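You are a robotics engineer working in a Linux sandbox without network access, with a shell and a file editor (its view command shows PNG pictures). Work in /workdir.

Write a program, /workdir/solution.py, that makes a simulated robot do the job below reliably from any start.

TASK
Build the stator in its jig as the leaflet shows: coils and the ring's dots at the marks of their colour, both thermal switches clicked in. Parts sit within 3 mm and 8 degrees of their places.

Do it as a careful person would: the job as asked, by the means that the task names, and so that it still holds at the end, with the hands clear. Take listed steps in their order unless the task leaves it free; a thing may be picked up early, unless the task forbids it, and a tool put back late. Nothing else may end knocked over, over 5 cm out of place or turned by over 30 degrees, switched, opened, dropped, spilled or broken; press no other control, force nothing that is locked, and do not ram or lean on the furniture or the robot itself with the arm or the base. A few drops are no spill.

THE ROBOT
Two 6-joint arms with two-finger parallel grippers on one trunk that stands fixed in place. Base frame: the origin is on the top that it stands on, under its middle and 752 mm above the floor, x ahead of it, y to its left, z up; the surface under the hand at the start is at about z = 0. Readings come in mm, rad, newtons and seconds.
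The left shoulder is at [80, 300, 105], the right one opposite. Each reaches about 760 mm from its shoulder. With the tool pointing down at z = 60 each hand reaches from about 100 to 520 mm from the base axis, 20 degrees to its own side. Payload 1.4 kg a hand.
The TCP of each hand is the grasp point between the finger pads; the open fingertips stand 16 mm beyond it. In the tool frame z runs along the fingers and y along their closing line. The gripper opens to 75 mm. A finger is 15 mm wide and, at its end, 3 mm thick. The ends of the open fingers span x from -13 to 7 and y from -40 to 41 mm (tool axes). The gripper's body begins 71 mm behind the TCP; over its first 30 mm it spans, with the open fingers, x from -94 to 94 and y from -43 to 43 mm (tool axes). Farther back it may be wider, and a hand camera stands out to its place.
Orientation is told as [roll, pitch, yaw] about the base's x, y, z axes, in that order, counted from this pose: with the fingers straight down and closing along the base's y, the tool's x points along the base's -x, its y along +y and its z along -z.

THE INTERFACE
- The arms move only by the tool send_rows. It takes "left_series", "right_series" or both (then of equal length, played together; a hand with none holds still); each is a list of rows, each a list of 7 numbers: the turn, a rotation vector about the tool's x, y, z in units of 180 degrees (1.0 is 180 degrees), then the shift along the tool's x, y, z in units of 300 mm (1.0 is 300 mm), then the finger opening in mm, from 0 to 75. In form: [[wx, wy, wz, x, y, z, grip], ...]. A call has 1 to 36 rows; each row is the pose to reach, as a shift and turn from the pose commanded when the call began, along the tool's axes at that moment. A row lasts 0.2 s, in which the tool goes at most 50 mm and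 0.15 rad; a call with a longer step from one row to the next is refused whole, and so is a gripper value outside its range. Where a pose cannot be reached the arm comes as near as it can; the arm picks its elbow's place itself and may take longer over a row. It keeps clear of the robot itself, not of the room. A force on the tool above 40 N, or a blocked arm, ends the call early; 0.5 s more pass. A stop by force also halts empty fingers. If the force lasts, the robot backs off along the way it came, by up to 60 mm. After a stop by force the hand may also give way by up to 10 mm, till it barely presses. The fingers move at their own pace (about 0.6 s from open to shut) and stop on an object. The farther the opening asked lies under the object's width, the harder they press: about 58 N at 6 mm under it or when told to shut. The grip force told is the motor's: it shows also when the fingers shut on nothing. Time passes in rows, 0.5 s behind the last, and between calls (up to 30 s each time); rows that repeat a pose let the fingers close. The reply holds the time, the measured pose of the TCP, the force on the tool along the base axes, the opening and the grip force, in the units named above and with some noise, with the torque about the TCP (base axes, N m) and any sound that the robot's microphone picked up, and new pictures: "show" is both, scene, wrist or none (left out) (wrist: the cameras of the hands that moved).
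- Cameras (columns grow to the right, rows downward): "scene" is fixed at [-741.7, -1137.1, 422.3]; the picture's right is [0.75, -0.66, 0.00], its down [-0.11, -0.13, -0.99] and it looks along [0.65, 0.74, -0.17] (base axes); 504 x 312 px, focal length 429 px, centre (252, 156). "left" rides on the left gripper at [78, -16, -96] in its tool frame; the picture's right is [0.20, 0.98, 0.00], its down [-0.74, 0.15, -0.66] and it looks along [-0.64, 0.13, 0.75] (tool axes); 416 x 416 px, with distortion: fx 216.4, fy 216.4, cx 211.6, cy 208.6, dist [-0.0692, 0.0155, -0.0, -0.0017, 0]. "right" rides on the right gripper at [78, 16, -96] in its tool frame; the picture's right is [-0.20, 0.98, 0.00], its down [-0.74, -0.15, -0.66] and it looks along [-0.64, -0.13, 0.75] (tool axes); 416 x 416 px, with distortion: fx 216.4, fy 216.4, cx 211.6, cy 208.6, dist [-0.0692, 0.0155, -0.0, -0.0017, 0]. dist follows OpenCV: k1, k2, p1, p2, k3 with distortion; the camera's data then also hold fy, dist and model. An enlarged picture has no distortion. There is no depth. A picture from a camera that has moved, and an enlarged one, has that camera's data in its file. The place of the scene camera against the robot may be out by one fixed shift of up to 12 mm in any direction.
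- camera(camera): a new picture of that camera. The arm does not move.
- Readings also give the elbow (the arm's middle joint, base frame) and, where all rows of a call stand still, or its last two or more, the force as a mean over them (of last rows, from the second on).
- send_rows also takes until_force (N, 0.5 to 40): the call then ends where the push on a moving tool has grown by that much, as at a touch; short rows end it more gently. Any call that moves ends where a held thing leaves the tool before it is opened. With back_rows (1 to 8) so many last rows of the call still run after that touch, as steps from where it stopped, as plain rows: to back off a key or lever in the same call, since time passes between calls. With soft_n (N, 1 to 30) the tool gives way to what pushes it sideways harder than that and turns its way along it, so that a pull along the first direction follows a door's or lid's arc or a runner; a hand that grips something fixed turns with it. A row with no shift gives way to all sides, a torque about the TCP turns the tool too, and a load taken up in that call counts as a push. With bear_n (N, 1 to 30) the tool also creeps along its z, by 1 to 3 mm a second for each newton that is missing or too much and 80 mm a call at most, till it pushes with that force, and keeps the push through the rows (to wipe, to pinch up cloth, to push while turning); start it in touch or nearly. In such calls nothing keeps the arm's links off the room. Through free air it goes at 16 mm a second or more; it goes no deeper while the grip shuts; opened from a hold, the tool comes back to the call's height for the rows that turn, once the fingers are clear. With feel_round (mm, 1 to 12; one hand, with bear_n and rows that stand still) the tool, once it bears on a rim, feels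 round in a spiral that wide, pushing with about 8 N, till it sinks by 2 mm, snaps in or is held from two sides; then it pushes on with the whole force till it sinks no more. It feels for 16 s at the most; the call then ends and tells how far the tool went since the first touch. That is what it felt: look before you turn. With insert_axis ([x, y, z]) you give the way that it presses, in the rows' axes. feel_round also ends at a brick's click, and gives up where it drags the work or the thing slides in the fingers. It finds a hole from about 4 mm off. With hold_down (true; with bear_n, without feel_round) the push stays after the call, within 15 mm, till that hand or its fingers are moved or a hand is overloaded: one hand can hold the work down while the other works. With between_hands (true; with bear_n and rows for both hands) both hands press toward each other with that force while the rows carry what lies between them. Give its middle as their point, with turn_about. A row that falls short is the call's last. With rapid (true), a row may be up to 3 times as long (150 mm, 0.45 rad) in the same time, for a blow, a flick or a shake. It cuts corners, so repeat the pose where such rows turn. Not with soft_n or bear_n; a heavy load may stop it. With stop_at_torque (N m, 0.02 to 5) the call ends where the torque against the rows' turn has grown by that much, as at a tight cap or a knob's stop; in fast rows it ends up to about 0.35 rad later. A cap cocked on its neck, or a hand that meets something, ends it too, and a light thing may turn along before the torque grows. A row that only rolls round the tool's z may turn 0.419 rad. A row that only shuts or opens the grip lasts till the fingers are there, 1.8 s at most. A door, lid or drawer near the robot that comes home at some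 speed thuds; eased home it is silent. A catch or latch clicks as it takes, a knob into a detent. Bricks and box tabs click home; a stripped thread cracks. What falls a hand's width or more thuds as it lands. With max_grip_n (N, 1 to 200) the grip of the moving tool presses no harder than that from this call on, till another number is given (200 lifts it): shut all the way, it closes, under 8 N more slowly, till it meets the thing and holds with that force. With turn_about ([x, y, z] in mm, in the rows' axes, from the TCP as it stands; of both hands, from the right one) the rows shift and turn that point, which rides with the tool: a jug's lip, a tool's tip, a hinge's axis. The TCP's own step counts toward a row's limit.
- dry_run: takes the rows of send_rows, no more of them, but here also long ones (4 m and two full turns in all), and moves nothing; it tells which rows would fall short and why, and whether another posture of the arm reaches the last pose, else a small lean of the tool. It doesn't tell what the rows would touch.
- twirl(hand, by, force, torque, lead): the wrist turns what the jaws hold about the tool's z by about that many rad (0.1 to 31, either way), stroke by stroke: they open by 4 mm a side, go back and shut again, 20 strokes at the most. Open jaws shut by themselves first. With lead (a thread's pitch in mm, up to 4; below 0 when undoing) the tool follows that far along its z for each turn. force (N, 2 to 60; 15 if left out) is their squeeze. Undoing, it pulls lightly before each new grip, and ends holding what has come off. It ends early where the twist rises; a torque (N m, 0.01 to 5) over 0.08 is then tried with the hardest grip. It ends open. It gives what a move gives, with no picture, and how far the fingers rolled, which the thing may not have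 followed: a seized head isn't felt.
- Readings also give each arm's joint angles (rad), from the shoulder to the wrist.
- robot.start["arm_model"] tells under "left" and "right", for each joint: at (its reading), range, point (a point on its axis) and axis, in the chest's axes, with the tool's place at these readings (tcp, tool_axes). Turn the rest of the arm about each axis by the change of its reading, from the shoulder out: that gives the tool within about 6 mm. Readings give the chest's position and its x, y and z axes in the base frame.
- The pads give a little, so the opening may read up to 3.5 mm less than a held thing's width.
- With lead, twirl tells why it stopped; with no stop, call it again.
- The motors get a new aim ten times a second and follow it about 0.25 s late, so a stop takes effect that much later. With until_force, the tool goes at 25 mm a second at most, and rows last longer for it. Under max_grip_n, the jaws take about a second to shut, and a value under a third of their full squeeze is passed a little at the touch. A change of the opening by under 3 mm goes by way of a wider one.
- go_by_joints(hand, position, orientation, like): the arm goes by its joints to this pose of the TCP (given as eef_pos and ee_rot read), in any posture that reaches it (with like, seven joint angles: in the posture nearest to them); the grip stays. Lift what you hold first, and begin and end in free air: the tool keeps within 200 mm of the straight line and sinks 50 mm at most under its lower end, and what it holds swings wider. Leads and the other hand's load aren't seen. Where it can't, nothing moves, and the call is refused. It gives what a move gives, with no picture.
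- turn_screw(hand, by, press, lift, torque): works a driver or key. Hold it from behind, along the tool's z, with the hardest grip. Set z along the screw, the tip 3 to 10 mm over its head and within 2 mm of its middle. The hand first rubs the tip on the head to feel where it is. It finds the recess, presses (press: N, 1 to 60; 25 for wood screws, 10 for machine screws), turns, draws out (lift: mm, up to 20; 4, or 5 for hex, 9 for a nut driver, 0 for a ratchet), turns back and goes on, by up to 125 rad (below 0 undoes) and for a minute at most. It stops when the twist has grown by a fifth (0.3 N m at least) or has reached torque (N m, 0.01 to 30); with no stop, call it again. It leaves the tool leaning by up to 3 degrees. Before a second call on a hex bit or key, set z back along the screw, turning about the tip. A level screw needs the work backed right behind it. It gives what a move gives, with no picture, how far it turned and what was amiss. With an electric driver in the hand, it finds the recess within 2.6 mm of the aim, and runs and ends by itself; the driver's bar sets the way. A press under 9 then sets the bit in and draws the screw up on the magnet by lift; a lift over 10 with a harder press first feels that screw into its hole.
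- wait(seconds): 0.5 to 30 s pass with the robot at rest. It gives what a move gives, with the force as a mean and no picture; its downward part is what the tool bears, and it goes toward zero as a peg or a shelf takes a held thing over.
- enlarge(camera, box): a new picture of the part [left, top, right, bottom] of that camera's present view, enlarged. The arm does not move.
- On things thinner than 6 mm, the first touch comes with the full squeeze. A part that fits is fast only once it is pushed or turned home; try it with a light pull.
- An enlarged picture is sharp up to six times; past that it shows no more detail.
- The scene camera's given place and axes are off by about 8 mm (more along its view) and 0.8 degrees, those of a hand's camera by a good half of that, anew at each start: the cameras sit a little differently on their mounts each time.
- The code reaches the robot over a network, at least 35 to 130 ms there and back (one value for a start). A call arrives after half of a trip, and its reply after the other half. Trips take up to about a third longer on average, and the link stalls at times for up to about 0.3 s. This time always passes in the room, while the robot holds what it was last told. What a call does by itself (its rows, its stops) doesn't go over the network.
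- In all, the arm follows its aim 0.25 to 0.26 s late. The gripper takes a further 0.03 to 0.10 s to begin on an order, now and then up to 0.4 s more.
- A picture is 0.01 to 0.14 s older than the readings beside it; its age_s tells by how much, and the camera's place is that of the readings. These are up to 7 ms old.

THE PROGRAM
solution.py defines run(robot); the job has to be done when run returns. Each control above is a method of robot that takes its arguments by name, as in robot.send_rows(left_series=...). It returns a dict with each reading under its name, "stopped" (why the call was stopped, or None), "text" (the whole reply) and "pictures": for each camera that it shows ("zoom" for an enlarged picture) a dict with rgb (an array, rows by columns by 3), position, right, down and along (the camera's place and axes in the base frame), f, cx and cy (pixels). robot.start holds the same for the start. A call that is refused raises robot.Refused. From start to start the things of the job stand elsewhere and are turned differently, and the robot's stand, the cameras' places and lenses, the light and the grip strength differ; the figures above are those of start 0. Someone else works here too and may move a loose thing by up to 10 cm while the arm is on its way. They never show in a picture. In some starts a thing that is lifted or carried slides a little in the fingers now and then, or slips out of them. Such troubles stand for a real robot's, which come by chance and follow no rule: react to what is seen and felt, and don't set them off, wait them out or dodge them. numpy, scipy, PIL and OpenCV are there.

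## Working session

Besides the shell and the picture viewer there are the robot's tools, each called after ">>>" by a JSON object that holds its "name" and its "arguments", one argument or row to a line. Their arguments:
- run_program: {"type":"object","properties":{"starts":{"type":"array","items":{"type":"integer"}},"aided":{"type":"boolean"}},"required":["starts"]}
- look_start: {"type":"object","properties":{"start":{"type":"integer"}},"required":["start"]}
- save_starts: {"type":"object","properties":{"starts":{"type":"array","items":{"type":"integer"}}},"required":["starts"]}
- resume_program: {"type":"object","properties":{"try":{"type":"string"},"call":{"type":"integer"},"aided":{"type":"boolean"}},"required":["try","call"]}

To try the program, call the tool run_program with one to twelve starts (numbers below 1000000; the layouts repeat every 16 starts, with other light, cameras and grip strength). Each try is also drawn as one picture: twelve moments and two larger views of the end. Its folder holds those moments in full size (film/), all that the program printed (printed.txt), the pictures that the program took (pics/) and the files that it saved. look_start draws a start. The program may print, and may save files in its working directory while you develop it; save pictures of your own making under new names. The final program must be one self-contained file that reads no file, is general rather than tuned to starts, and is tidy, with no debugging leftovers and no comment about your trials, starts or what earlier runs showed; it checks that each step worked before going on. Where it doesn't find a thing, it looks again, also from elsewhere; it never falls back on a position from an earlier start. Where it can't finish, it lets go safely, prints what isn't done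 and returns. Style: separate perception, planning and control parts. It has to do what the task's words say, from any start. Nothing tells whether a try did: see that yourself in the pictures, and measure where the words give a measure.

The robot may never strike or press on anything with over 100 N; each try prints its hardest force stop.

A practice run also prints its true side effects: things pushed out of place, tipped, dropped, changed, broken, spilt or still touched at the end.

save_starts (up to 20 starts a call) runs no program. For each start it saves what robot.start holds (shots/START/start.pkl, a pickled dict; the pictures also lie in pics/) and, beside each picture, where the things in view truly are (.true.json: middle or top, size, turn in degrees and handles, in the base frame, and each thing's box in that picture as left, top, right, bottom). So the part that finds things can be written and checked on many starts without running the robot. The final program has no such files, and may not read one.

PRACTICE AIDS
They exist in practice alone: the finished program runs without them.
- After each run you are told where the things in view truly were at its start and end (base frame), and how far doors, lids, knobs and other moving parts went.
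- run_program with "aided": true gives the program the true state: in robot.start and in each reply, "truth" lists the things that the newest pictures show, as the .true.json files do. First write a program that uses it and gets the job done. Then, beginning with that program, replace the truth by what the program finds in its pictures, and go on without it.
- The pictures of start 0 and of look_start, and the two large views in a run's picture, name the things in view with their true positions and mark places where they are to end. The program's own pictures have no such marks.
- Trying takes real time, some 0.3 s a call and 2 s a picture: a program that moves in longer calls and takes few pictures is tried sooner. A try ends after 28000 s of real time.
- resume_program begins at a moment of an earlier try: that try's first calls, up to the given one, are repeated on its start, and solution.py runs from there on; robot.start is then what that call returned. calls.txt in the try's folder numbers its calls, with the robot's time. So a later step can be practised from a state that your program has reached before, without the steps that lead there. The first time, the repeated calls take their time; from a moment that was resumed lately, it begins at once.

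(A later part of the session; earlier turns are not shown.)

```bash
cd /workdir && cat src/a_geometry.py src/b_shapes.py src/c_arm.py
```

```text
"""Builds the stator in its jig: yoke, six coils, six wedges, link ring, two thermal switches.

Lengths are in mm, angles in rad, poses are 4 x 4 matrices. The world frame lies close to the
robot's base frame, with the bench top at z = 0. The file has these parts: geometry, shapes,
arm model, perception, planning, control, and the job itself.
"""
import contextlib
import copy
import functools
import itertools

import cv2
import numpy as np
from scipy.sparse.csgraph import dijkstra
from scipy.spatial import ConvexHull
from scipy.spatial.transform import Rotation

# ======================================================================================
# Geometry
# ======================================================================================

X, Y, Z = np.eye(3)
DEG = np.pi / 180
DOWN = np.diag([-1.0, 1.0, -1.0])  # the tool's axes with the fingers straight down


def unit(v):
    return v / (np.linalg.norm(v, axis=-1, keepdims=True) + 1e-12)


def skew(a):
    return np.array([[0, -a[2], a[1]], [a[2], 0, -a[0]], [-a[1], a[0], 0]])


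def spin(axis, angle):
    k = skew(axis)
    return np.eye(3) + np.sin(angle) * k + (1 - np.cos(angle)) * k @ k


def frame(rotation=np.eye(3), position=(0, 0, 0)):
    pose = np.eye(4)
    pose[:3, :3], pose[:3, 3] = rotation, position
    return pose


def shift(x=0.0, y=0.0, z=0.0):
    return frame(position=(x, y, z))


def turn(axis, angle, about=np.zeros(3)):
    rotation = spin(axis, angle)
    return frame(rotation, about - rotation @ about)


def inverse(pose):
    return frame(pose[:3, :3].T, -pose[:3, :3].T @ pose[:3, 3])


def apply(pose, points):
    return np.asarray(points) @ pose[:3, :3].T + pose[:3, 3]


def from_twist(twist):
    """Pose from a shift and a rotation vector."""
    return frame(Rotation.from_rotvec(twist[3:]).as_matrix(), twist[:3])


def to_twist(pose):
    return np.r_[pose[:3, 3], Rotation.from_matrix(pose[:3, :3]).as_rotvec()]


def lever(pose, point):
    """Maps a small twist in the axes of a pose to the shift of a point and a turn, in world axes."""
    rotation = pose[:3, :3]
    return np.block([[rotation, -skew(point - pose[:3, 3]) @ rotation], [np.zeros((3, 3)), rotation]])


def heading(pose):
    return np.arctan2(pose[1, 0], pose[0, 0])


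def apart(a, b):
    """Distance of two points seen from above."""
    return np.hypot(a[0] - b[0], a[1] - b[1])


def angle_between(a, b):
    return np.arccos(np.clip((np.sum(a[:3, :3] * b[:3, :3]) - 1) / 2, -1, 1))


def tipped(start, end):
    """The least rotation that takes one direction to another."""
    return Rotation.align_vectors([end], [start])[0].as_matrix()


def certainty(*spreads):
    """Information matrix of independent errors."""
    return np.diag(1 / np.square(np.array(spreads, float)))


def loosened(information, other):
    """The information that is left when the errors of another are added."""
    return np.linalg.inv(np.linalg.inv(information) + np.linalg.inv(other))


# ======================================================================================
# Shapes: every thing is a set of painted convex solids
# ======================================================================================

PAINTS = {  # usual colour, and how far its tint strays (see tint)
    'bench': ((146, 132, 108), (.025, .025, .25)), 'plate': ((48, 48, 48), (.04, .04, .25)),
    'red': ((161, 41, 43), (.2, .08, .25)), 'yellow': ((194, 157, 36), (.05, .22, .22)),
    'blue': ((40, 66, 145), (.14, .12, .25)), 'white': ((190, 184, 168), (.03, .035, .3)),
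    'steel': ((72, 71, 66), (.04, .04, .45)), 'iron': ((64, 61, 57), (.05, .05, .4)),
    'copper': ((94, 41, 13), (.15, .2, .3)), 'brass': ((110, 85, 35), (.2, .3, .4)),
    'green': ((58, 119, 94), (.15, .06, .35)), 'black': ((42, 43, 43), (.06, .06, .4)),
    'orange': ((185, 88, 40), (.08, .1, .2)), 'tin': ((101, 91, 74), (.04, .04, .25)),
    'hollow': ((25, 60, 47), (.15, .08, .5)), 'finger': ((66, 66, 68), (.04, .04, .3))}
PAINT_NAMES = list(PAINTS)
ALBEDO, STRAY = np.array(list(PAINTS.values()), np.float32).transpose(1, 0, 2)
CREASED = np.isin(PAINT_NAMES, ('red', 'yellow', 'blue', 'white', 'iron', 'black', 'orange'))  # their folds show
COLOURS = ('red', 'yellow', 'blue')
PLATE_TOP = 8.0
MARK_RADIUS = 72.0
FINGERTIP = 14.0  # from the TCP to the end of the fingers


class Body:
    """Solids given as (corners, paint, spacing of the edge samples or 0 for none)."""

    def __init__(self, solids):
        self.corners = np.vstack([corners for corners, _, _ in solids])
        self.centre = (self.corners.min(0) + self.corners.max(0)) / 2
        self.radius = np.linalg.norm(self.corners - self.centre, axis=1).max()
        self.solids, samples, outline = [], [], [self.corners]
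        for corners, paint, spacing in solids:
            planes = ConvexHull(corners).equations
            planes = planes[np.unique(planes.round(5) + 0.0, axis=0, return_index=True)[1]]
            middle = corners.mean(0)
            self.solids.append((planes, PAINT_NAMES.index(paint), middle,
                                np.linalg.norm(corners - middle, axis=1).max()))
            if spacing:
                samples += self._edge_samples(corners, planes, spacing)
            outline += [sample[0] for sample in self._edge_samples(corners, planes, 2 * spacing or self.radius / 12)]
        self.outline = np.unique(np.vstack(outline).round(), axis=0, return_index=True)[1]
        self.outline = np.vstack(outline)[self.outline]
        samples = np.array(samples).reshape(-1, 4, 3)
        self.points, self.tangents, self.faces = samples[:, 0], samples[:, 1], samples[:, 2:]

    @staticmethod
    def _edge_samples(corners, planes, spacing):
        on = abs(corners @ planes[:, :3].T + planes[:, 3]) < 2e-3
        is_decal = np.ptp(corners[:, 2]) < 0.2
        samples = []
        for i, j in zip(*np.nonzero(np.triu(on.astype(int) @ on.T == 2, 1))):
            edge = corners[j] - corners[i]
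            length = np.linalg.norm(edge)
            if length < 0.8 or is_decal and corners[i, 2] < corners[:, 2].max():
                continue
            count = max(1, round(length / spacing))
            samples += [[corners[i] + edge * (k + 0.5) / count, edge / length, *planes[on[i] & on[j], :3]]
                        for k in range(count)]
        return samples

    def clearance(self, points, limit):
        """Lower bound of the distance from the points to the body, at most the limit."""
        points = points[np.linalg.norm(points - self.centre, axis=1) < self.radius + limit]
        if not len(points):
            return limit
        return min(limit, *((points @ planes[:, :3].T + planes[:, 3]).max(1).min() for planes, *_ in self.solids))


def prism(outline, bottom, top):
    return np.array([[x, y, z] for z in (bottom, top) for x, y in outline], float)


def box(x0, x1, y0, y1, z0, z1):
    return prism([(x0, y0), (x1, y0), (x1, y1), (x0, y1)], z0, z1)


def taper(x0, half0, x1, half1, z0, z1):
    return prism([(x0, -half0), (x1, -half1), (x1, half1), (x0, half0)], z0, z1)


def circle(radius, count, x=0.0):
    angles = np.arange(count) * 2 * np.pi / count
    return np.c_[x + radius * np.cos(angles), radius * np.sin(angles)]


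def turned(corners, degrees):
    return corners @ spin(Z, degrees * DEG).T


@functools.cache
def jig_body(marks):
    """Origin on the plate's top; mark k lies at k * 60 degrees."""
    solids = [(box(-81.1, 81.1, -81.1, 81.1, -PLATE_TOP, 0), 'plate', 0),
              (np.vstack([prism(circle(18.5, 24), 0, 33), prism(circle(16.5, 24), 33, 35)[24:]]), 'steel', 0)]
    for k, colour in enumerate(marks):
        solids += [(turned(prism(circle(7.5, 20, MARK_RADIUS), 0, 0.05), 60 * k), colour, 3),
                   (turned(box(44.7, 50.9, -5, 5, 0, 9), 60 * k + 30), 'iron', 0)]
    block = np.vstack([box(51.5, 60, -17, 17, 0, 17.5), box(53.5, 58, -15, 15, 17.5, 19.5)[4:]])
    return Body(solids + [(turned(block, angle), 'white', 0) for angle in (60, 180, 300)])


def yoke_body():
    """A hexagonal ring with a dovetail slot in the middle of each side."""
    slope, corner = np.tan(30 * DEG), (55 * np.cos(30 * DEG), 27.5)
    back = [(46, -46 * slope), (corner[0], -corner[1]), (51, -21.7), (51, 21.7), corner, (46, 46 * slope)]
    cheeks = [[(40, s * 4.6), (46, s * 6.75), (46, s * 46 * slope), (40, s * 40 * slope)] for s in (1, -1)]
    return Body([(turned(prism(outline, 0, 28), 60 * k), 'iron', 3) for k in range(6) for outline in [back] + cheeks])


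def coil_body(colour):
    """Origin under the tab, x toward the dovetail."""
    winding = np.vstack([taper(-5.95, 9.27, 10.4, 18.22, 3.1, 42.9), taper(-5.95, 6.17, 10.4, 15.12, 0, 46)])
    return Body([(winding, 'copper', 2), (box(11, 11.2, -17.37, 17.37, 4, 42.2), colour, 4),
                 (taper(11.2, 3.9, 17.4, 6.23, 9.4, 37.1), 'iron', 1.5),
                 (taper(-8.97, 7.6, -5.95, 9.27, 9.4, 37.1), 'iron', 2),
                 (box(-8.96, 8.96, -5.96, 5.96, 44.8, 57.7), colour, 1), (box(-1, 6.95, -0.9, 0.9, 57.7, 63), 'brass', 1.5)])


@functools.cache
def ring_body(marks):
    """A disc with the dots and two sockets on top; underneath, a collar with six grooves round it."""
    def annulus(inner, outer, count, bottom, top, spacing):
        inner, outer = circle(inner, count), circle(outer, count)
        return [(prism([inner[k], outer[k], outer[k - 1], inner[k - 1]], bottom, top), 'green', spacing) for k in range(count)]

    solids = annulus(15, 41, 24, 11, 16, 5) + annulus(18.7, 40, 12, 6.5, 11, 5) + annulus(15.2, 18.7, 12, 0, 11, 0)
    solids.append((prism(circle(15.1, 24), 0, 0.3), 'hollow', 4))
    for k, colour in enumerate(marks):
        solids += [(turned(prism(circle(5.23, 16, 33), 16, 16.05), 60 * k), colour, 2),
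                   (turned(box(18.7, 37, -3.6, 3.6, 6.2, 6.5), 60 * k), 'hollow', 3)]
    walls = [box(20.6, 23.63, -11.4, 11.4, 16, 24), box(32.37, 35.4, -11.4, 11.4, 16, 24),
             box(23.63, 32.37, 8.38, 11.4, 16, 24), box(23.63, 32.37, -11.4, -8.38, 16, 24)]
    return Body(solids + [(turned(wall, angle), 'black', 2) for angle in (90, 270) for wall in walls])


def finger_body(side):
    levels = [(FINGERTIP, -4.6, 6.75, -0.15, 2.86), (-11.8, -28, 6.9, 0.65, 7.15), (-55, -64.5, 6.6, 3.1, 25.25)]
    rings = [[(x, side * y, z) for x in (x0, x1) for y in (y0, y1)] for z, x0, x1, y0, y1 in levels]
    return Body([(np.array(a + b), 'finger', spacing) for a, b, spacing in zip(rings, rings[1:], (1.5, 3))])


YOKE = yoke_body()
COILS = {colour: coil_body(colour) for colour in COLOURS}
WEDGE = Body([(np.vstack([box(-12.1, 12.1, -2.34, 2.34, 2, 57.4), box(-10.6, 10.6, -2.34, 2.34, 0, 2)[:4]]), 'white', 1)])
SWITCH = Body([(box(-7.9, 7.9, -3.95, 3.95, 0, 12.7), 'tin', 2.5), (box(-7.9, 7.9, -3.95, 3.95, 12.7, 23.2), 'orange', 1)])
RACK = Body([(box(-19.9, 19.9, -125, 125, 0, 3.3), 'plate', 5), (box(-18.7, 18.7, -105, 105, 3.3, 18.6), 'plate', 5)])
RACK_SLOTS = [shift(0, 36 * k - 90, 4) for k in range(6)]
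FINGERS = {side: finger_body(side) for side in (1, -1)}
PALM = Body([(box(-93, 7, -62, 62, -101, -55), 'finger', 0)])
CAMERA_ARM = [(5, -150), (5, -110), (87, -84), (105, -112), (85, -142)]
WRIST = Body([(np.array([(x, y, z) for x, z in CAMERA_ARM for y in (-42, 42)], float), 'finger', 0),
              (box(-90, 7, -45, 45, -250, -101), 'finger', 0)])
MAST = Body([(prism(circle(50, 12), 0, 77), 'steel', 0),
             (np.vstack([prism(circle(20, 8, 10), 77, 77), prism(circle(20, 8, -162), 500, 500)]), 'steel', 0)])
PARKED_ARM = Body([(box(-65, 65, -50, 50, 60, 440), 'finger', 0), (box(65, 290, -70, 70, 125, 470), 'finger', 0)])


def hand_scene(tool, opening):
    """The hand as (body, pose) pairs, fingers first."""
    return [(body, tool @ shift(y=side * opening / 2)) for side, body in FINGERS.items()] + [(PALM, tool)]


def hand_bulk(tool, opening):
    return hand_scene(tool, opening) + [(WRIST, tool)]


def gap(movers, others, limit):
    """Least distance between two lists of (body, pose) pairs, at most the limit."""
    for (a, pose_a), (b, pose_b) in itertools.product(movers, others):
        between = inverse(pose_b) @ pose_a
        if np.linalg.norm(apply(between, a.centre) - b.centre) < a.radius + b.radius + limit:
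            limit = b.clearance(apply(between, a.outline), limit)
            limit = a.clearance(apply(inverse(between), b.outline), limit)
    return limit


def lowest(scene):
    return min(apply(pose, body.corners)[:, 2].min() for body, pose in scene)


def highest(scene):
    return max(apply(pose, body.corners)[:, 2].max() for body, pose in scene)


def cast(scene, origin, rays):
    """Casts unit rays into a scene of (body, pose) pairs over the bench: range, paint, normal, index."""
    reach, paints = np.full(len(rays), 1e4), np.zeros(len(rays), int)
    normals, owners = np.tile(Z, (len(rays), 1)), np.full(len(rays), -1)

    def toward(directions, centre, radius):
        gap = centre @ centre - radius ** 2
        return directions @ centre > np.sqrt(gap) if gap > 0 else np.ones(len(directions), bool)

    for index, (body, pose) in enumerate(scene):
        start, local = (origin - pose[:3, 3]) @ pose[:3, :3], rays @ pose[:3, :3]
        near = np.nonzero(toward(local, body.centre - start, body.radius))[0]
        local = local[near]
        for planes, paint, middle, radius in body.solids if len(near) else ():
            aimed = toward(local, middle - start, radius)
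            if not aimed.any():
                continue
            slopes = local[aimed] @ planes[:, :3].T + 1e-12
            ranges = -(planes[:, :3] @ start + planes[:, 3]) / slopes
            entries = np.where(slopes < 0, ranges, -1e9)
            entry, chosen = entries.max(1), near[aimed]
            hit = (entry < np.where(slopes > 0, ranges, 1e9).min(1)) & (entry > 0) & (entry < reach[chosen])
            chosen = chosen[hit]
            reach[chosen], paints[chosen], owners[chosen] = entry[hit], paint, index
            normals[chosen] = planes[entries[hit].argmax(1), :3] @ pose[:3, :3].T
    return reach, paints, normals, owners


# ======================================================================================
# Arm model: nominal kinematics, and the true arm as calibrated against the jig
# ======================================================================================

SIDES = {'left': 1.0, 'right': -1.0}
JOINT_LOW = np.array([-2.583, -1.535, 0.035, -1.535, 0.035, -2.059])
JOINT_HIGH = np.array([3.019, 2.059, 3.054, 1.535, 3.106, 2.059])
JOINT_REFERENCE = np.array([0, 0, 1, 1, 1, 0]) * np.pi / 2


def shoulder(side):
    return np.array([60, 300 * SIDES[side], 105.0])


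def chain(side, joints):
    """Nominal tool pose, and a point on each joint's axis and its direction."""
    sign, y = SIDES[side], 300 * SIDES[side]
    points = np.array([[60, y, 64], [80, y, 105], [80, y, 369], [325, y, 429], [325, y, 355], [325, y, 319.7]])
    axes = np.array([-sign * Z, Y, Y, Y, sign * X, sign * Z])
    motion = np.eye(4)
    for k, angle in enumerate(joints - JOINT_REFERENCE):
        step = turn(axes[k], angle, points[k])
        points[k], axes[k] = apply(motion, points[k]), motion[:3, :3] @ axes[k]
        motion = motion @ step
    return motion @ frame(DOWN, (281, y, 188.75)), points, axes


def forward(side, joints):
    return chain(side, joints)[0]


def backward(side, tool):
    """Nominal joint angles for a tool pose, or None beyond the reach."""
    sign = SIDES[side]
    wrist = apply(tool, (-44, 0, -166.25)) - shoulder(side)
    bearing = np.arctan2(wrist[1], wrist[0])
    local = spin(Z, -bearing) @ tool[:3, :3]
    sway, pitch = np.arcsin(np.clip(local[1, 2], -1, 1)), np.arctan2(-local[0, 2], -local[2, 2])
    across = (spin(Y, pitch) @ spin(X, sway)).T @ local[:, 0]
    out, up = np.hypot(wrist[0], wrist[1]) - 20 + 74 * np.sin(pitch), wrist[2] + 74 * np.cos(pitch)
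    upper, fore, span = 264.0, np.hypot(245, 60), np.hypot(out, up)
    if span > upper + fore - 1:
        return None
    bend = np.arccos(np.clip((span ** 2 - upper ** 2 - fore ** 2) / (2 * upper * fore), -1, 1))
    lift = np.arctan2(out, up) - np.arctan2(fore * np.sin(bend), upper + fore * np.cos(bend))
    elbow = bend + np.arctan2(60, 245)
    return np.array([(-sign * bearing - JOINT_LOW[0]) % (2 * np.pi) + JOINT_LOW[0], lift, elbow,
                     pitch + np.pi - lift - elbow, np.pi / 2 + sign * sway, sign * np.arctan2(-across[1], -across[0])])


def room(joints):
    """Distance to the nearest joint limit."""
    return -1.0 if joints is None else min((joints - JOINT_LOW).min(), (JOINT_HIGH - joints).min())


def self_gap(joints, opening):
    """How far hand and forearm, taken as balls, are from where the robot stops them short of its own body."""
    def from_rod(a, b):
        share = np.clip((centres - a) @ (b - a) / np.sum((b - a) ** 2), 0, 1)
        return np.linalg.norm(centres - a - share[:, None] * (b - a), axis=1) - radii

    tool, points, _ = chain('left', joints)  # the right arm is its mirror image
    balls = np.array([[0, opening / 2, -2, 25], [0, -opening / 2, -2, 25], [-6, 49, -62, 33], [-3, -50, -63, 30],
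                      [83, -19, -120, 30], [-45, 0, -74, 77], [-54, 0, -180, 48]])
    centres = np.vstack([apply(tool, balls[:, :3]), np.linspace(points[3], points[2], 6)])
    radii = np.r_[balls[:, 3], np.full(6, 54)]
    from_base = np.maximum(abs(abs(centres - (60, 0, 0)) - (0, 300, 0)) - (23, 89, 58), 0)
    return min((np.linalg.norm(from_base, axis=1) - radii).min(), from_rod(points[1], points[2])[:len(balls)].min() - 31,
               from_rod(np.zeros(3), 40 * Z).min() - 46, from_rod(42 * X, 500 * Z - 162 * X).min() - 17,
               from_rod(shoulder('right'), shoulder('right') + (-15, 5, 265)).min() - 40)


def gravity_torques(side, joints):
    tool, points, axes = chain(side, joints)
    centres = np.array([(points[1] + points[2]) / 2, (points[2] + points[3]) / 2, points[3], apply(tool, (-40, 0, -110))])
    weights = 9.81e-3 * np.array([1.47, 0.98, 0.8, 0.9]) * (np.array([1, 2, 3, 5]) >= np.arange(6)[:, None])
    moments = weights @ centres - weights.sum(1)[:, None] * points
    return (np.cross(moments, -Z) * axes).sum(1)


class ArmModel:
    """Where the camera and the fingers truly are at given joint readings.

    Five groups of six errors: base pose, joint zeros, sag per N m, play, and camera mount.
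    """
    EXPECTED = np.r_[0, 0, 0, 0, -0.9 * DEG, np.zeros(7), np.array([0, .045, .07, .33, .85, 0, -.175, -.03, -.012, -.02, -.06, -.05]) * DEG,
                     np.zeros(6)]
    SPREAD = np.r_[3, 3, 3, .015, .015, 1e-4, np.full(6, 0.04),
                   np.array([1e-3, .02, .03, .12, .2, .03, .025, .02, .01, .01, .02, .02]) * DEG, 1, 1, 1.5, .005, .005, .005]

    def __init__(self, side, nominal_mount):
        self.side, self.nominal_mount = side, nominal_mount
        self.mount = nominal_mount  # the camera in the frame of the fingers
        self.errors = self.EXPECTED.copy()

    def _base(self):
        pivot = shift(*shoulder(self.side))
        return pivot @ from_twist(self.errors[:6]) @ inverse(pivot)

    def _loads(self, joints, lead):
        return np.array([np.ones(6), gravity_torques(self.side, joints), np.tanh(400 * lead) * np.ones(6)])

    def _bend(self, joints, lead):
        return (self.errors[6:24].reshape(3, 6) * self._loads(joints, lead)).sum(0)

    def camera(self, joints, lead=0.0):
        """lead: how far the joints' commands lie ahead of their readings."""
        flange = self._base() @ forward(self.side, joints + self._bend(joints, lead))
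        return flange @ self.mount @ from_twist(self.errors[24:])

    def tool(self, joints, lead=0.0):
        return self.camera(joints, lead) @ inverse(self.mount)

    def joints(self, tool):
        """Joint readings that put the fingers at a true pose, or None beyond the reach."""
        flange = tool @ self.mount @ inverse(self.mount @ from_twist(self.errors[24:]))
        joints = backward(self.side, inverse(self._base()) @ flange)
        return None if joints is None else joints - self._bend(joints, 0.0)

    def sensitivity(self, joints, lead, point):
        """How a point that rides with the camera shifts and turns with each error."""
        base = self._base()
        _, points, axes = chain(self.side, joints + self._bend(joints, lead))
        points, axes = apply(base, points), axes @ base[:3, :3].T
        by_joint = np.c_[np.cross(axes, point - points), axes].T
        return np.hstack([lever(base @ shift(*shoulder(self.side)), point),
                          *(by_joint * load for load in self._loads(joints, lead)),
                          lever(self.camera(joints, lead), point)])


def calibrate(models, sightings, jig):
    """Fits both arms' errors and the jig's place to sightings of the jig; returns its pose.

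    A sighting is (side, joints, lead, jig pose in the camera's frame, information of that pose).
    """
    size = len(ArmModel.EXPECTED)
    columns = {side: slice(3 + k * size, 3 + (k + 1) * size) for k, side in enumerate(models)}
    prior = certainty(1e3, 1e3, 10, *np.tile(ArmModel.SPREAD, len(models)))
    for _ in range(4):
        normal = prior.copy()
        pull = prior @ np.r_[0, 0, 0, np.concatenate([model.EXPECTED - model.errors for model in models.values()])]
        for side, joints, lead, in_camera, information in sightings:
            seen = models[side].camera(joints, lead) @ in_camera
            misfit = to_twist(inverse(jig) @ seen)
            slope = np.zeros((6, len(pull)))
            slope[[0, 1, 5], [0, 1, 2]] = -1
            slope[:, columns[side]] = lever(jig, jig[:3, 3]).T @ models[side].sensitivity(joints, lead, seen[:3, 3])
            weight = np.linalg.inv(np.linalg.inv(information) + np.diag(np.square([.25, .25, .2, .0012, .0012, .001])))
            weight /= np.sqrt(1 + misfit @ weight @ misfit / 20)
            normal += slope.T @ weight @ slope
            pull -= slope.T @ weight @ misfit
        step = np.linalg.solve(normal, pull)
        jig = jig @ shift(step[0], step[1]) @ turn(Z, step[2])
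        for side, model in models.items():
            model.errors += step[columns[side]]
    return jig
```

```bash
cd /workdir && cat src/d_perception.py | head -c 29000
```

```text
# ======================================================================================
# Perception
# ======================================================================================

class Picture:
    """A white-balanced picture with the true pose of its camera."""

    def __init__(self, data, pose, balance):
        self.rgb = data['rgb'].astype(np.float32) * np.float32(balance)
        self.pose, self.eye = pose, pose[:3, 3]
        self.f, self.middle = data['f'], np.array([data['cx'], data['cy']]) - 0.5
        self.distortion = np.array(data.get('dist', np.zeros(5)), float)
        self.size = np.array(self.rgb.shape[1::-1])

    def shifted(self, step):
        """The same picture, taken as from a step aside."""
        picture = copy.copy(self)
        picture.pose, picture.eye = shift(*step) @ self.pose, self.eye + step
        return picture

    def project(self, points):
        """Pixels of world points; points behind or far beside the camera land far outside."""
        local = apply(inverse(self.pose), points)
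        ahead = np.hypot(local[..., 0], local[..., 1]) < 1.7 * local[..., 2]
        x, y = (local[..., k] / np.where(ahead, local[..., 2], 1e9) for k in (0, 1))
        k1, k2, p1, p2, k3 = self.distortion
        r2 = x * x + y * y
        gain = 1 + r2 * (k1 + r2 * (k2 + r2 * k3))
        bent = np.stack([x * gain + 2 * p1 * x * y + p2 * (r2 + 2 * x * x),
                         y * gain + p1 * (r2 + 2 * y * y) + 2 * p2 * x * y], -1)
        return np.where(ahead[..., None], bent * self.f + self.middle, -1e4)

    def inside(self, pixels, margin=0.0):
        return ((pixels >= margin) & (pixels <= self.size - 1 - margin)).all(-1)

    def rays(self, pixels):
        flat = (np.asarray(pixels, float).reshape(-1, 1, 2) - self.middle) / self.f
        flat = cv2.undistortPointsIter(flat, np.eye(3), self.distortion, None, None, (3, 20, 1e-6))[:, 0]
        return unit(np.c_[flat, np.ones(len(flat))]) @ self.pose[:3, :3].T

    def on_level(self, pixels, height):
        rays = self.rays(pixels)
        return self.eye + rays * ((height - self.eye[2]) / np.minimum(rays[:, 2:], -1e-3))

    def scale(self, point):
        """Pixels per mm at a point."""
        return self.f / max(20.0, (point - self.eye) @ self.pose[:3, 2])

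    def sample(self, pixels):
        pixels = pixels.astype(np.float32)
        return cv2.remap(self.rgb, pixels[..., 0], pixels[..., 1], cv2.INTER_LINEAR, borderMode=cv2.BORDER_REPLICATE)


def camera_reading(data):
    left, _, right = np.linalg.svd(np.array([data['right'], data['down'], data['along']]).T)
    return frame(left @ right, data['position'])


def white_balance(pictures):
    """Channel gains that give the bench, which fills most of the upper part of a view, its usual colour."""
    pixels = np.vstack([data['rgb'][:170:4, ::4].reshape(-1, 3) for data in pictures]).astype(float)
    bench = np.median(pixels, axis=0)
    for _ in range(3):
        bench = np.median(pixels[abs(np.log((pixels + 5) / (bench + 5))).max(1) < 0.35], axis=0)
    return ALBEDO[0] / bench


def colour_masks(rgb):
    hue, saturation, value = cv2.split(cv2.cvtColor(rgb, cv2.COLOR_RGB2HSV))
    vivid = (saturation > 0.52) & (value > 50)
    return {'red': vivid & ((hue < 8) | (hue > 335)), 'orange': vivid & (hue >= 8) & (hue < 30) & (value > 95),
            'yellow': vivid & (hue > 36) & (hue < 64) & (saturation > 0.6), 'blue': vivid & (hue > 214) & (hue < 250),
            'green': (saturation > 0.3) & (value > 45) & (hue > 125) & (hue < 178),
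            'dark': (value < 72) & (saturation < 0.35) | (value < 140) & (saturation < 0.19),
            'white': (value > 150) & (saturation < 0.18), 'pale': (value > 115) & (saturation < 0.18),
            'bench': (value > 85) & (value < 215) & (saturation > 0.19) & (saturation < 0.4) & (hue > 20) & (hue < 60)}


def blobs(picture, mask, height, least, most, known=()):
    """Pixel and place of each patch of a mask whose area (mm^2) lies within the bounds.

    A patch is taken to lie at some height above the bench, or above the known thing that it shows on.
    """
    _, _, stats, centres = cv2.connectedComponentsWithStats(mask.astype(np.uint8))
    found = []
    for count, pixel in zip(stats[1:, cv2.CC_STAT_AREA], centres[1:]):
        if count >= 10:
            sight = picture.rays(pixel)[0]
            ground = picture.eye[2] + cast(known, picture.eye, sight[None])[0][0] * sight[2]
            point = picture.on_level(pixel, max(height, ground + height / 2 if ground < 90 else 0))[0]
            if sight[2] < -0.35 and least < count / picture.scale(point) ** 2 * (sight @ picture.pose[:3, 2]) < most:
                found.append((pixel, point))
    return found


# ---- Fitting a body's edges to a picture ----

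def visible_edges(picture, scene, count):
    """Edge samples of the first bodies of a scene that show with contrast: point, pixel, normal, step in colour."""
    samples = []
    for body, pose in scene[:count]:
        facing = np.einsum('nij,nj->ni', body.faces, body.points - apply(inverse(pose), picture.eye)).min(1) < 0
        samples.append(np.stack([apply(pose, body.points), body.tangents @ pose[:3, :3].T])[:, facing])
    samples = np.concatenate(samples, axis=1)
    points, tangents = samples[:, picture.inside(picture.project(samples[0]), 4)]
    sights = unit(points - picture.eye)
    across = np.cross(sights, tangents)
    aside = unit(across) / picture.f
    reach, paints, normals, _ = cast(scene, picture.eye, np.vstack([sights, unit(sights + aside), unit(sights - aside)]))
    (_, one, other), (_, face, next_face) = np.split(paints, 3), np.split(normals, 3)
    steps = ALBEDO[one] - ALBEDO[other]
    faint = np.linalg.norm(steps, axis=1) < 45  # which side is brighter then depends on the light
    steps[faint] = ALBEDO[one[faint]]
    keep = ((reach[:len(points)] > np.linalg.norm(points - picture.eye, axis=1) - 0.3) & (np.linalg.norm(across, axis=1) > 0.25)
            & ((one != other) | CREASED[one] & ((face * next_face).sum(1) < 0.5)))
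    points, pixels = points[keep], picture.project(points[keep])
    along = picture.project(points + 0.1 * tangents[keep]) - pixels
    normals = unit(along[:, ::-1] * (1, -1))
    normals *= np.sign(((picture.project(points + 0.1 * across[keep]) - pixels) * normals).sum(1))[:, None]
    return points, pixels, normals, steps[keep], faint[keep]


def edge_profiles(picture, pixels, normals, steps, faint, span):
    """Offsets along the normals within a span of pixels; at each, the strength of the expected step in colour and its likeness."""
    offsets = np.arange(-np.ceil(2 * span) - 6, np.ceil(2 * span) + 7) / 2
    line = pixels[:, None] + normals[:, None] * offsets[:, None]
    profile = sum(picture.sample(line + side * normals[:, None, ::-1] * (1, -1)) for side in (-1, 0, 1)) / 3
    taps = np.arange(-4, 5)
    kernel = taps * np.exp(-taps ** 2 / 5.0)
    slope = np.lib.stride_tricks.sliding_window_view(profile, 9, axis=1) @ (2 * kernel / abs(kernel).sum())
    strength = np.einsum('nsc,nc->ns', slope, unit(steps))
    strength[faint] = abs(strength[faint])
    return offsets[4:-4], strength, strength / (np.linalg.norm(slope, axis=2) + 1e-6)


def seek_edges(picture, pixels, normals, steps, faint, span):
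    """Offset along each normal, within a span of pixels, of the expected step in colour, and its strength."""
    offsets, strength, likeness = edge_profiles(picture, pixels, normals, steps, faint, span)
    offsets, likeness = offsets[1:-1], likeness[:, 1:-1]
    before, here, after = strength[:, :-2], strength[:, 1:-1], strength[:, 2:]
    merit = ((here >= before) & (here > after) & (likeness > 0.5)) * here * likeness * np.exp(-0.75 * (offsets / span) ** 2)
    best = np.arange(len(pixels)), merit.argmax(1)
    finer = (before[best] - after[best]) / np.minimum(before[best] - 2 * here[best] + after[best], -1e-6)
    return offsets[best[1]] + np.clip(finer / 4, -0.5, 0.5), np.where(merit[best] > 0, here[best], 0)


def edge_slopes(picture, origin, points, pixels, normals):
    """How far each edge sample moves along its normal (pixels) with a twist in the axes of an origin."""
    slope = np.stack([((picture.project(points + 0.01 * axis) - pixels) * normals).sum(1) / 0.01 for axis in origin[:3, :3].T], 1)
    return np.c_[slope, np.cross(apply(inverse(origin), points), slope)]


def fit_edges(views, prior, spans, twist=np.zeros(6)):
    """Finds the small motion that lays bodies onto their edges in the pictures.

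    A view is (picture, origin, moving bodies posed in that origin, other bodies). From a first twist on, each
    pass searches one span (mm). Returns the motion in the origin's axes, its information and the share of edges met.
    """
    information, share = prior, 0.0
    for span in spans:
        rows = []
        for picture, origin, movers, others in views:
            origin = origin @ from_twist(twist)
            scene = [(body, origin @ pose) for body, pose in movers] + others
            points, pixels, normals, steps, faint = visible_edges(picture, scene, len(movers))
            if len(points) < 5:
                continue
            scale = picture.scale(points.mean(0))
            width = max(1.5, span * scale)
            offset, strength = seek_edges(picture, pixels, normals, steps, faint, width)
            rows.append(np.c_[edge_slopes(picture, origin, points, pixels, normals), offset, strength,
                              np.where(faint, 0.3, 1), np.tile((width, np.hypot(0.3, 0.07 * scale)), (len(points), 1))])
        if not rows:
            return np.eye(4), prior, 0.0
        rows = np.vstack(rows)
        slopes, (offsets, strengths, worth, widths, slack) = rows[:, :6], rows[:, 6:].T
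        trust = worth * np.minimum(strengths / 12, 1) / slack ** 2 * min(1.0, 80 * len(views) / worth.sum())
        step = np.zeros(6)
        for divisor in (2, 3, 4, 5, 5):
            weights = trust / (1 + ((offsets - slopes @ step) * divisor / widths) ** 2) * np.minimum(1, 3 / widths)
            information = prior + (slopes.T * weights) @ slopes
            step = np.linalg.solve(information, (slopes.T * weights) @ offsets - prior @ twist)
        twist = to_twist(from_twist(twist) @ from_twist(step))
        share = np.average((strengths > 2.5) & (abs(offsets - slopes @ step) < 3 * slack), weights=worth)
    return from_twist(twist), information, share


def edge_merits(view, twists):
    """For each edge sample of a view and each of some twists: how far it moves (mm), and how clear an edge it meets.

    Also returns what each sample counts for.
    """
    picture, origin, movers, others = view
    points, pixels, normals, steps, faint = visible_edges(picture, [(body, origin @ pose) for body, pose in movers] + others, len(movers))
    if len(points) < 5:
        return np.zeros((1, len(twists))), np.zeros((1, len(twists))), np.ones(1)
    moves, scale = edge_slopes(picture, origin, points, pixels, normals) @ twists.T, picture.scale(points.mean(0))
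    offsets, strength, likeness = edge_profiles(picture, pixels, normals, steps, faint, min(abs(moves).max(), 20 * scale) + 1)
    merit = np.float32(np.tanh(np.maximum(strength, 0) / 20) * likeness ** 2)
    merit = sum(share * cv2.dilate(merit, np.ones((1, 2 * int(2 * slack * scale) + 1))) for share, slack in ((0.6, 0.7), (0.4, 0.3)))
    index = np.clip(2 * (moves - offsets[0]) + 0.5, 0, len(offsets) - 1).astype(int)
    return moves / scale, np.take_along_axis(merit, index, 1), np.where(faint, 0.3, 1)


def search_edges(view, twists, prior, shyness=0.008):
    """Like fit_edges for one view, but tries each of some twists first."""
    moves, merits, worth = edge_merits(view, twists)
    merits, results = worth @ merits, [(np.eye(4), prior, 0.0)]
    while len(results) < 5 and merits.any():
        best = merits.argmax()
        results.append(fit_edges([view], prior, (1.5, 1, 0.7, 0.6), twists[best]))
        merits[abs(moves - moves[:, [best]]).mean(0) < 0.7] = 0
    return max(results, key=lambda entry: entry[2] - shyness * np.sqrt(to_twist(entry[0]) @ prior @ to_twist(entry[0])))


def find_slip(view, may_have_turned):
    """How a held body has moved between the pads: hardly at all, unless a slide or a turn explains the picture clearly better."""
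    twists = twist_grid(np.arange(-6, 6.1, 0.5), 0, np.arange(-6, 8.1, 0.5), 0, np.arange(-12, 12.1) * DEG, 0)
    slides, rises, turns = np.hypot(twists[:, 0], twists[:, 2]), twists[:, :3] @ view[1][2, :3], abs(twists[:, 4])
    moves, merits, worth = edge_merits(view, twists)
    weights = worth * (np.ptp(moves[:, turns == 0], axis=1) > 5)
    merits = weights @ merits / (weights.sum() + 1)
    tolls = 0.15 * (slides > 0) + 0.01 * slides + 0.02 * np.maximum(rises, 0) + (0.1 if may_have_turned else 0.3) * (turns > 0) + 0.3 * turns
    best = (merits - tolls).argmax()
    print('   slips', weights.sum(), '%.2f %.2f' % (merits[tolls == 0][0], merits[best]), twists[best][[0, 2, 4]] * (1, 1, 57.3), 'SLID' * bool(tolls[best]))  #dbg
    along, about = 2 if tolls[best] else 0.2, 0.04 if turns[best] else 0.001
    motion, _, share = fit_edges([view], certainty(along, .15, along, .002, about, .002), (1.2, 0.8, 0.6, 0.6), twists[best])
    print('   fit', round(share, 2), tw(motion))  #dbg
    return motion if share > 0.5 else np.eye(4)


def twist_grid(*ranges):
    return np.array(list(itertools.product(*map(np.atleast_1d, ranges))), float)


# ---- Matching a body's colours to a picture ----

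def tint(rgb):
    """Red against green, blue against green, and brightness, each as a logarithm."""
    level = np.log(rgb + 20)
    return np.stack([level[..., 0] - level[..., 1], level[..., 2] - level[..., 1], level.mean(-1)], -1)


def paint_evidence(tints, paint, behind):
    """How much better a paint explains each pixel than the paint that would else show there, from -1 to 1."""
    def likeness(k):
        return np.exp(-np.square((tints - tint(ALBEDO[k])) / STRAY[k]).sum(-1) / 8)
    return likeness(paint) - likeness(behind)


def match_poses(picture, bodies, poses, point, span, others):
    """Slides each pose of some bodies over the picture, up to a span (mm) round a point.

    Returns (merit, pose) pairs, the best first; the poses keep their height.
    """
    centre = np.mean([apply(pose, body.centre) for body, pose in bodies], axis=0)
    radius = max(np.linalg.norm(apply(pose, body.centre) - centre) + body.radius for body, pose in bodies)
    cell = min(radius / 20, 2.5)
    half, extra = int(radius / cell) + 2, int(span / cell) + 1
    sight = unit(point - picture.eye)
    right = unit(np.cross(picture.pose[:3, 1], sight))
    steps = np.arange(-half - extra, half + extra + 1) * cell
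    grid = point + steps[None, :, None] * right + steps[:, None, None] * np.cross(sight, right)
    pixels, rays = picture.project(grid), unit(grid - picture.eye)
    reach, behind = (found.reshape(grid.shape[:2]) for found in cast(others, picture.eye, rays.reshape(-1, 3))[:2])
    free, tints = (reach > np.linalg.norm(point - picture.eye) - 10) & picture.inside(pixels), tint(picture.sample(pixels))
    evidence = {paint: np.float32(paint_evidence(tints, paint, behind) - 0.1) * free
                for paint in {paint for body, _ in bodies for _, paint, *_ in body.solids}}
    inner, found = rays[extra:-extra, extra:-extra], []
    for pose in poses:
        middle = apply(pose, centre)
        pose = shift(*(point + sight * (middle[2] - point[2]) / sight[2] - middle)) @ pose
        paints = cast([(body, pose @ own) for body, own in bodies], picture.eye, inner.reshape(-1, 3))[1]
        paints = paints.reshape(inner.shape[:2])
        merit = sum(cv2.matchTemplate(evidence[paint], np.float32(paints == paint), cv2.TM_CCORR) for paint in evidence)
        row, column = np.unravel_index(merit.argmax(), merit.shape)
        ray = rays[row + half, column + half]
        place = picture.eye + ray * (middle[2] - picture.eye[2]) / min(ray[2], -0.05)
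        found.append((merit[row, column], shift(*(place - apply(pose, centre))) @ pose))
    return sorted(found, key=lambda entry: -entry[0])


def best_distinct(matches, count, angle=14 * DEG):
    """The first few poses of some matches that differ in their turn."""
    poses = []
    for _, pose in matches:
        if len(poses) < count and all(angle_between(pose, other) > angle for other in poses):
            poses.append(pose)
    return poses


def colour_agreement(picture, bodies, others):
    """How well the bodies' paints show where they should (up to 1), and the share of them that is in sight."""
    corners = np.vstack([apply(pose, body.corners) for body, pose in bodies])
    centre = corners.mean(0)
    sight = unit(centre - picture.eye)
    right = unit(np.cross(picture.pose[:3, 1], sight))
    steps = np.linspace(-1, 1, 40) * np.linalg.norm(corners - centre, axis=1).max()
    grid = (centre + steps[None, :, None] * right + steps[:, None, None] * np.cross(sight, right)).reshape(-1, 3)
    rays, pixels = unit(grid - picture.eye), picture.project(grid)
    reach, paints, _, owners = cast(bodies, picture.eye, rays)
    beyond, behind, _, _ = cast(others, picture.eye, rays)
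    shown = (owners >= 0) & picture.inside(pixels) & (reach <= beyond)
    if shown.sum() < 10:
        return 0.0, 0.0
    evidence = paint_evidence(tint(picture.sample(pixels[None, shown])[0]), paints[shown], behind[shown])
    ideal = paint_evidence(tint(ALBEDO[paints[shown]]), paints[shown], behind[shown])
    return evidence.sum() / max(ideal.sum(), 0.2 * shown.sum()), shown.sum() / np.sum(owners >= 0)


ON_THE_BENCH = certainty(10, 10, .4, .0015, .0015, .3)
ON_ANY_LEVEL, ANYHOW = certainty(10, 10, 10, .0015, .0015, .3), certainty(10, 10, 10, .25, .25, .25)


def settle(pictures, bodies, pose, others, prior, spans=(3, 2, 1.2, 0.8, 0.6), least_shown=0.5):
    """Refines the pose of some bodies; returns it and how sure it is (0 to 1), by their edges and their colours."""
    origin = shift(*apply(pose, bodies[0][0].centre))
    movers = [(body, inverse(origin) @ pose @ own) for body, own in bodies]
    motion, _, share = fit_edges([(picture, origin, movers, picture.hand + others) for picture in pictures], prior, spans)
    pose = origin @ motion @ inverse(origin) @ pose
    placed = [(body, pose @ own) for body, own in bodies]
    agreement, shown = np.array([colour_agreement(picture, placed, picture.hand + others) for picture in pictures]).T
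    if bodies[0][0] is WEDGE:  # in the shade it looks like the bench, but its edges are crisp
        share, agreement = share ** 2, agreement + 0.4
    return pose, share * np.clip(agreement @ shown / (shown.sum() + 1e-6) / 0.55, 0, 1) * min(1, shown.max() / least_shown)


def locate(picture, bodies, poses, point, span, others, least_shown=0.5):
    """The pose, among some on the bench, in which bodies show near a point, and how sure that is."""
    poses = best_distinct(match_poses(picture, bodies, poses, point, span, picture.hand + others), 4)
    return max((settle([picture], bodies, pose, others, ON_THE_BENCH, least_shown=least_shown) for pose in poses), key=lambda entry: entry[1])


def locate_anyhow(pictures, body, resting_poses, most_tilt, point, span, low_things, tall_things):
    """The pose of a body that may lie or lean in any way near a point, from two pictures, and how sure that is."""
    def stirred(pose, spread):
        return [pose @ turn(unit(error), np.linalg.norm(error), body.centre) for error in errors * spread]

    def tumbled(picture):
        turns = Rotation.random(1200, random_state=0).as_matrix()
        poses = [frame(rotation, point - rotation @ body.centre) for rotation in turns if rotation[2, 2] >= np.cos(most_tilt)]
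        for spread, count in ((9 * DEG, 12), (4 * DEG, 8)):
            poses = best_distinct(match_poses(picture, bodies, poses, point, span, picture.hand + others), count, 2 * spread)
            poses += [near for pose in poses for near in stirred(pose, spread)]
        return poses

    def levelled(pose):
        down = max((-rest[2, :3] for rest in resting_poses), key=lambda down: -pose[2, :3] @ down)
        return pose @ shift(*body.centre) @ frame(tipped(down, -pose[2, :3])) @ shift(*-body.centre)

    def refined(pose, first, second, prior):
        """The second picture gives the depth, and is shifted to agree with the first. A level pose is the likelier."""
        pose, sureness = settle([first], bodies, pose, others, prior)
        if sureness < 0.2:
            return pose, 0.0
        origin = shift(*apply(pose, body.centre))
        sight, other_sight = unit(origin[:3, 3] - [first.eye, second.eye])
        aside, twists = unit(np.cross(sight, other_sight)), twist_grid(np.arange(-25, 25, 0.7), np.arange(-2, 2.1), 0, 0, 0, 0)
        twists[:, :3] = twists[:, :2] @ [sight, aside]
        view = second, origin, [(body, inverse(origin) @ pose)], second.hand + others
        found = search_edges(view, twists, certainty(8, 8, 8, .03, .03, .03))[0][:3, 3]
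        pair = first, second.shifted(-np.clip(found @ aside, -2.5, 2.5) * aside)
        pose, sureness = settle(pair, bodies, shift(*found @ sight * sight) @ pose, others, prior, (2, 1.2, 0.8, 0.6))
        deepest = 8 if body is WEDGE and pose[2, 2] > 0.99 else 2.2  # it may stand in a slot of the rack
        is_borne = -deepest < gap([(body, pose)], low_things, lowest([(body, pose)]) + 1) < 4
        is_free = gap([(body, pose)], tall_things, 8) >= 8  # the leaflet's margin looks much like a wedge
        is_near = apart(apply(pose, body.centre), point) < 1.5 * span
        return pose, (sureness + 0.08 * (prior is ON_ANY_LEVEL)) * (is_borne and is_free and is_near)

    def best():
        return max(results, key=lambda entry: entry[1])

    bodies, errors, others = [(body, np.eye(4))], np.random.default_rng(0).normal(size=(20, 3)), low_things + tall_things
    results = []
    for poses_for, priors in ((lambda picture: resting_poses, (ON_ANY_LEVEL, ANYHOW)), (tumbled, (ANYHOW,))):
        for first, second in itertools.permutations(pictures):
            matches = match_poses(first, bodies, poses_for(first), point, span, first.hand + others)
            results += [refined(start, first, second, prior) for start in best_distinct(matches, 5) for prior in priors]
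        if 0.15 < best()[1] < 0.75:
            results += [refined(start, *pictures[::(-1) ** k], ANYHOW) for k, start in enumerate(stirred(best()[0], 6 * DEG))]
        results += [refined(levelled(best()[0]), *pair, ON_ANY_LEVEL) for pair in itertools.permutations(pictures)]
        if best()[1] > 0.7:
            break
    return best()


def by_its_nose(pictures, pose):
    """Of the two poses in which a fallen wedge covers the same place, that in which its cut corners show darker than the square ones."""
    def brightness(pose):
        corners = (box(-11.6, 11.6, 0, 0, 0.6, 0.6) + 2.3 * Y * np.sign(apply(inverse(pose), picture.eye)[1]) for picture in pictures)
        return sum(picture.sample(picture.project(apply(pose, spots))[None]).sum() for picture, spots in zip(pictures, corners))

    return pose if pose[2, 2] > 0.9 else min(pose, pose @ turn(Y, np.pi, WEDGE.centre), key=brightness)


def locate_over_seat(pictures, body, seat, most_lift, others):
    """The pose of a body that may sit in a seat or stand straight above it, and how sure that is."""
    lifts, results = twist_grid(0, 0, np.arange(-1, most_lift, 0.5), 0, 0, 0), []
    for picture in pictures:
        motion = search_edges((picture, seat, [(body, np.eye(4))], picture.hand + others), lifts, certainty(1, 1, 3, .01, .01, .02))[0]
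        results.append(settle(pictures, [(body, np.eye(4))], seat @ motion, others, certainty(1, 1, 2, .01, .01, .02), (1, 0.6), 0.12))
    return max(results, key=lambda entry: entry[1])


# ---- The jig, the hand and the leaflet ----

def mark_hexagons(picture):
    """Poses and mark colours of what looks like the jig's ring of six marks, the fullest first."""
    masks = colour_masks(picture.rgb)
    spots = [(k, pixel, point) for k, colour in enumerate(COLOURS)
             for pixel, point in blobs(picture, masks[colour], PLATE_TOP, 50, 290)]
    marks = prism(circle(MARK_RADIUS, 6), 0, 0)[:6]
    found = {}
    for (first, _, a), (second, _, b) in itertools.permutations(spots, 2):
        if first == second or abs(apart(a, b) / MARK_RADIUS - 1) > 0.25:
            continue
        centre = a + spin(Z, 60 * DEG) @ (b - a)
        colours = [(first + k * (second - first)) % 3 for k in range(6)]
        pairs = [(k, n) for k in range(6) for n, (colour, _, point) in enumerate(spots)
                 if colour == colours[k] and apart(point, centre + turned(a - centre, 60 * k)) < 16]
        if len({k for k, _ in pairs}) == len(pairs) >= 4:
            pose = shift(*centre) @ turn(Z, np.arctan2(*(a - centre)[1::-1]))
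            found[frozenset(n for _, n in pairs)] = pairs, pose, tuple(COLOURS[colour] for colour in colours)
    for pairs, pose, colours in sorted(found.values(), key=lambda entry: -len(entry[0]))[:4]:
        local, pixels = marks[[k for k, _ in pairs]], np.array([spots[n][1] for _, n in pairs])
        for _ in range(5):
            now = picture.project(apply(pose, local))
            slope = np.stack([(picture.project(apply(pose @ from_twist(1e-3 * axis), local)) - now).ravel() / 1e-3
                              for axis in np.eye(6)], 1)
            step = np.linalg.solve(slope.T @ slope + certainty(30, 30, 10, .05, .05, .3), slope.T @ (pixels - now).ravel())
            pose = pose @ from_twist(step)
        if pose[2, 2] > np.cos(15 * DEG) and abs(pose[2, 3] - PLATE_TOP) < 45:
            yield pose, colours


def find_jig(picture, expected=None):
    """(sureness, pose, mark colours, information) of the empty jig in a picture, or None.

    expected: its pose and mark colours as far as they are known.
    """
    results = []
    for pose, colours in mark_hexagons(picture):
        for k in range(6):
            marks, start = colours[k:] + colours[:k], pose @ turn(Z, 60 * k * DEG)
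            if marks[0] == 'red' and (expected is None or marks == expected[1] and angle_between(start, expected[0]) < 30 * DEG):
                view = picture, start, [(jig_body(marks), np.eye(4))], picture.hand
                motion, information, share = fit_edges([view], certainty(10, 10, 10, .1, .1, .1), (3, 1.5, 0.7, 0.5))
                agreement, _ = colour_agreement(picture, [(jig_body(marks), start @ motion)], picture.hand)
                if share > 0.6:
                    results.append((share * agreement, start @ motion, marks, information))
    return max(results, key=lambda entry: entry[0], default=None)


def fit_mount(pictures, mount):
    """The camera's pose in the frame of the fingers, from pictures of them."""
    views = [(picture, picture.pose @ inverse(mount), hand_scene(np.eye(4), picture.opening), []) for picture in pictures]
    motion, _, _ = fit_edges(views, certainty(5, 5, 5, .006, .006, .006), (10, 8, 6, 4, 3, 2, 1.2, 0.8, 0.8))
    return inverse(motion) @ mount


def find_leaflet(pictures):
    """The leaflet as a tent on the line where white meets the bench: (body, pose), or None."""
    feet = []
    for picture in pictures:
        masks = colour_masks(picture.rgb)
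        white = cv2.morphologyEx(np.uint8(masks['white']), cv2.MORPH_OPEN, np.ones((5, 5)))
        rim = cv2.dilate(white, np.ones((3, 3))) > white
        rows, columns = np.nonzero(rim & (cv2.dilate(np.uint8(masks['bench']), np.ones((5, 5))) > 0))
        if len(rows):
            points = picture.on_level(np.c_[columns, rows], 0)
            nearer = picture.project(points - 12 * unit((points - picture.eye) * (1, 1, 0)))
            nearer = np.clip(nearer, 0, picture.size - 1).astype(int)
            points = points[masks['bench'][nearer[:, 1], nearer[:, 0]], :2]
            feet.append(np.unique((points / 3).round(), axis=0) * 3)
    feet = np.vstack(feet + [np.zeros((0, 2))])
    feet = feet[(np.hypot(*feet.T) > 330) & (np.hypot(*feet.T) < 850)]
    best = 40, None, None
    for angle in np.arange(-90, 90, 1.5) * DEG:
        out = feet @ (np.cos(angle), np.sin(angle))
        counts = np.convolve(np.histogram(out, np.arange(340, 760, 4))[0], np.ones(3), 'same')
        if counts.max() > best[0]:
            best = counts.max(), angle, 342 + 4 * counts.argmax()
    if best[1] is None:
        return None
    pose = turn(Z, best[1]) @ shift(best[2])
    local = apply(inverse(pose), np.c_[feet, np.zeros(len(feet))])
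    low, high = np.percentile(local[abs(local[:, 0]) < 6, 1], (1, 99))
    tent = [(x, y, z) for x, z in ((0, 0), (96, 268), (193, 0)) for y in (min(low, high - 425), max(high, low + 425))]
    return Body([(np.array(tent), 'white', 0)]), pose


# ---- Loose things ----

def dark_outlines(picture, hand):
    """Places where the yoke or the wedge rack may stand: ('yoke' or 'rack', point, heading)."""
    steps = np.arange(-520, 521, 5.0)
    
```

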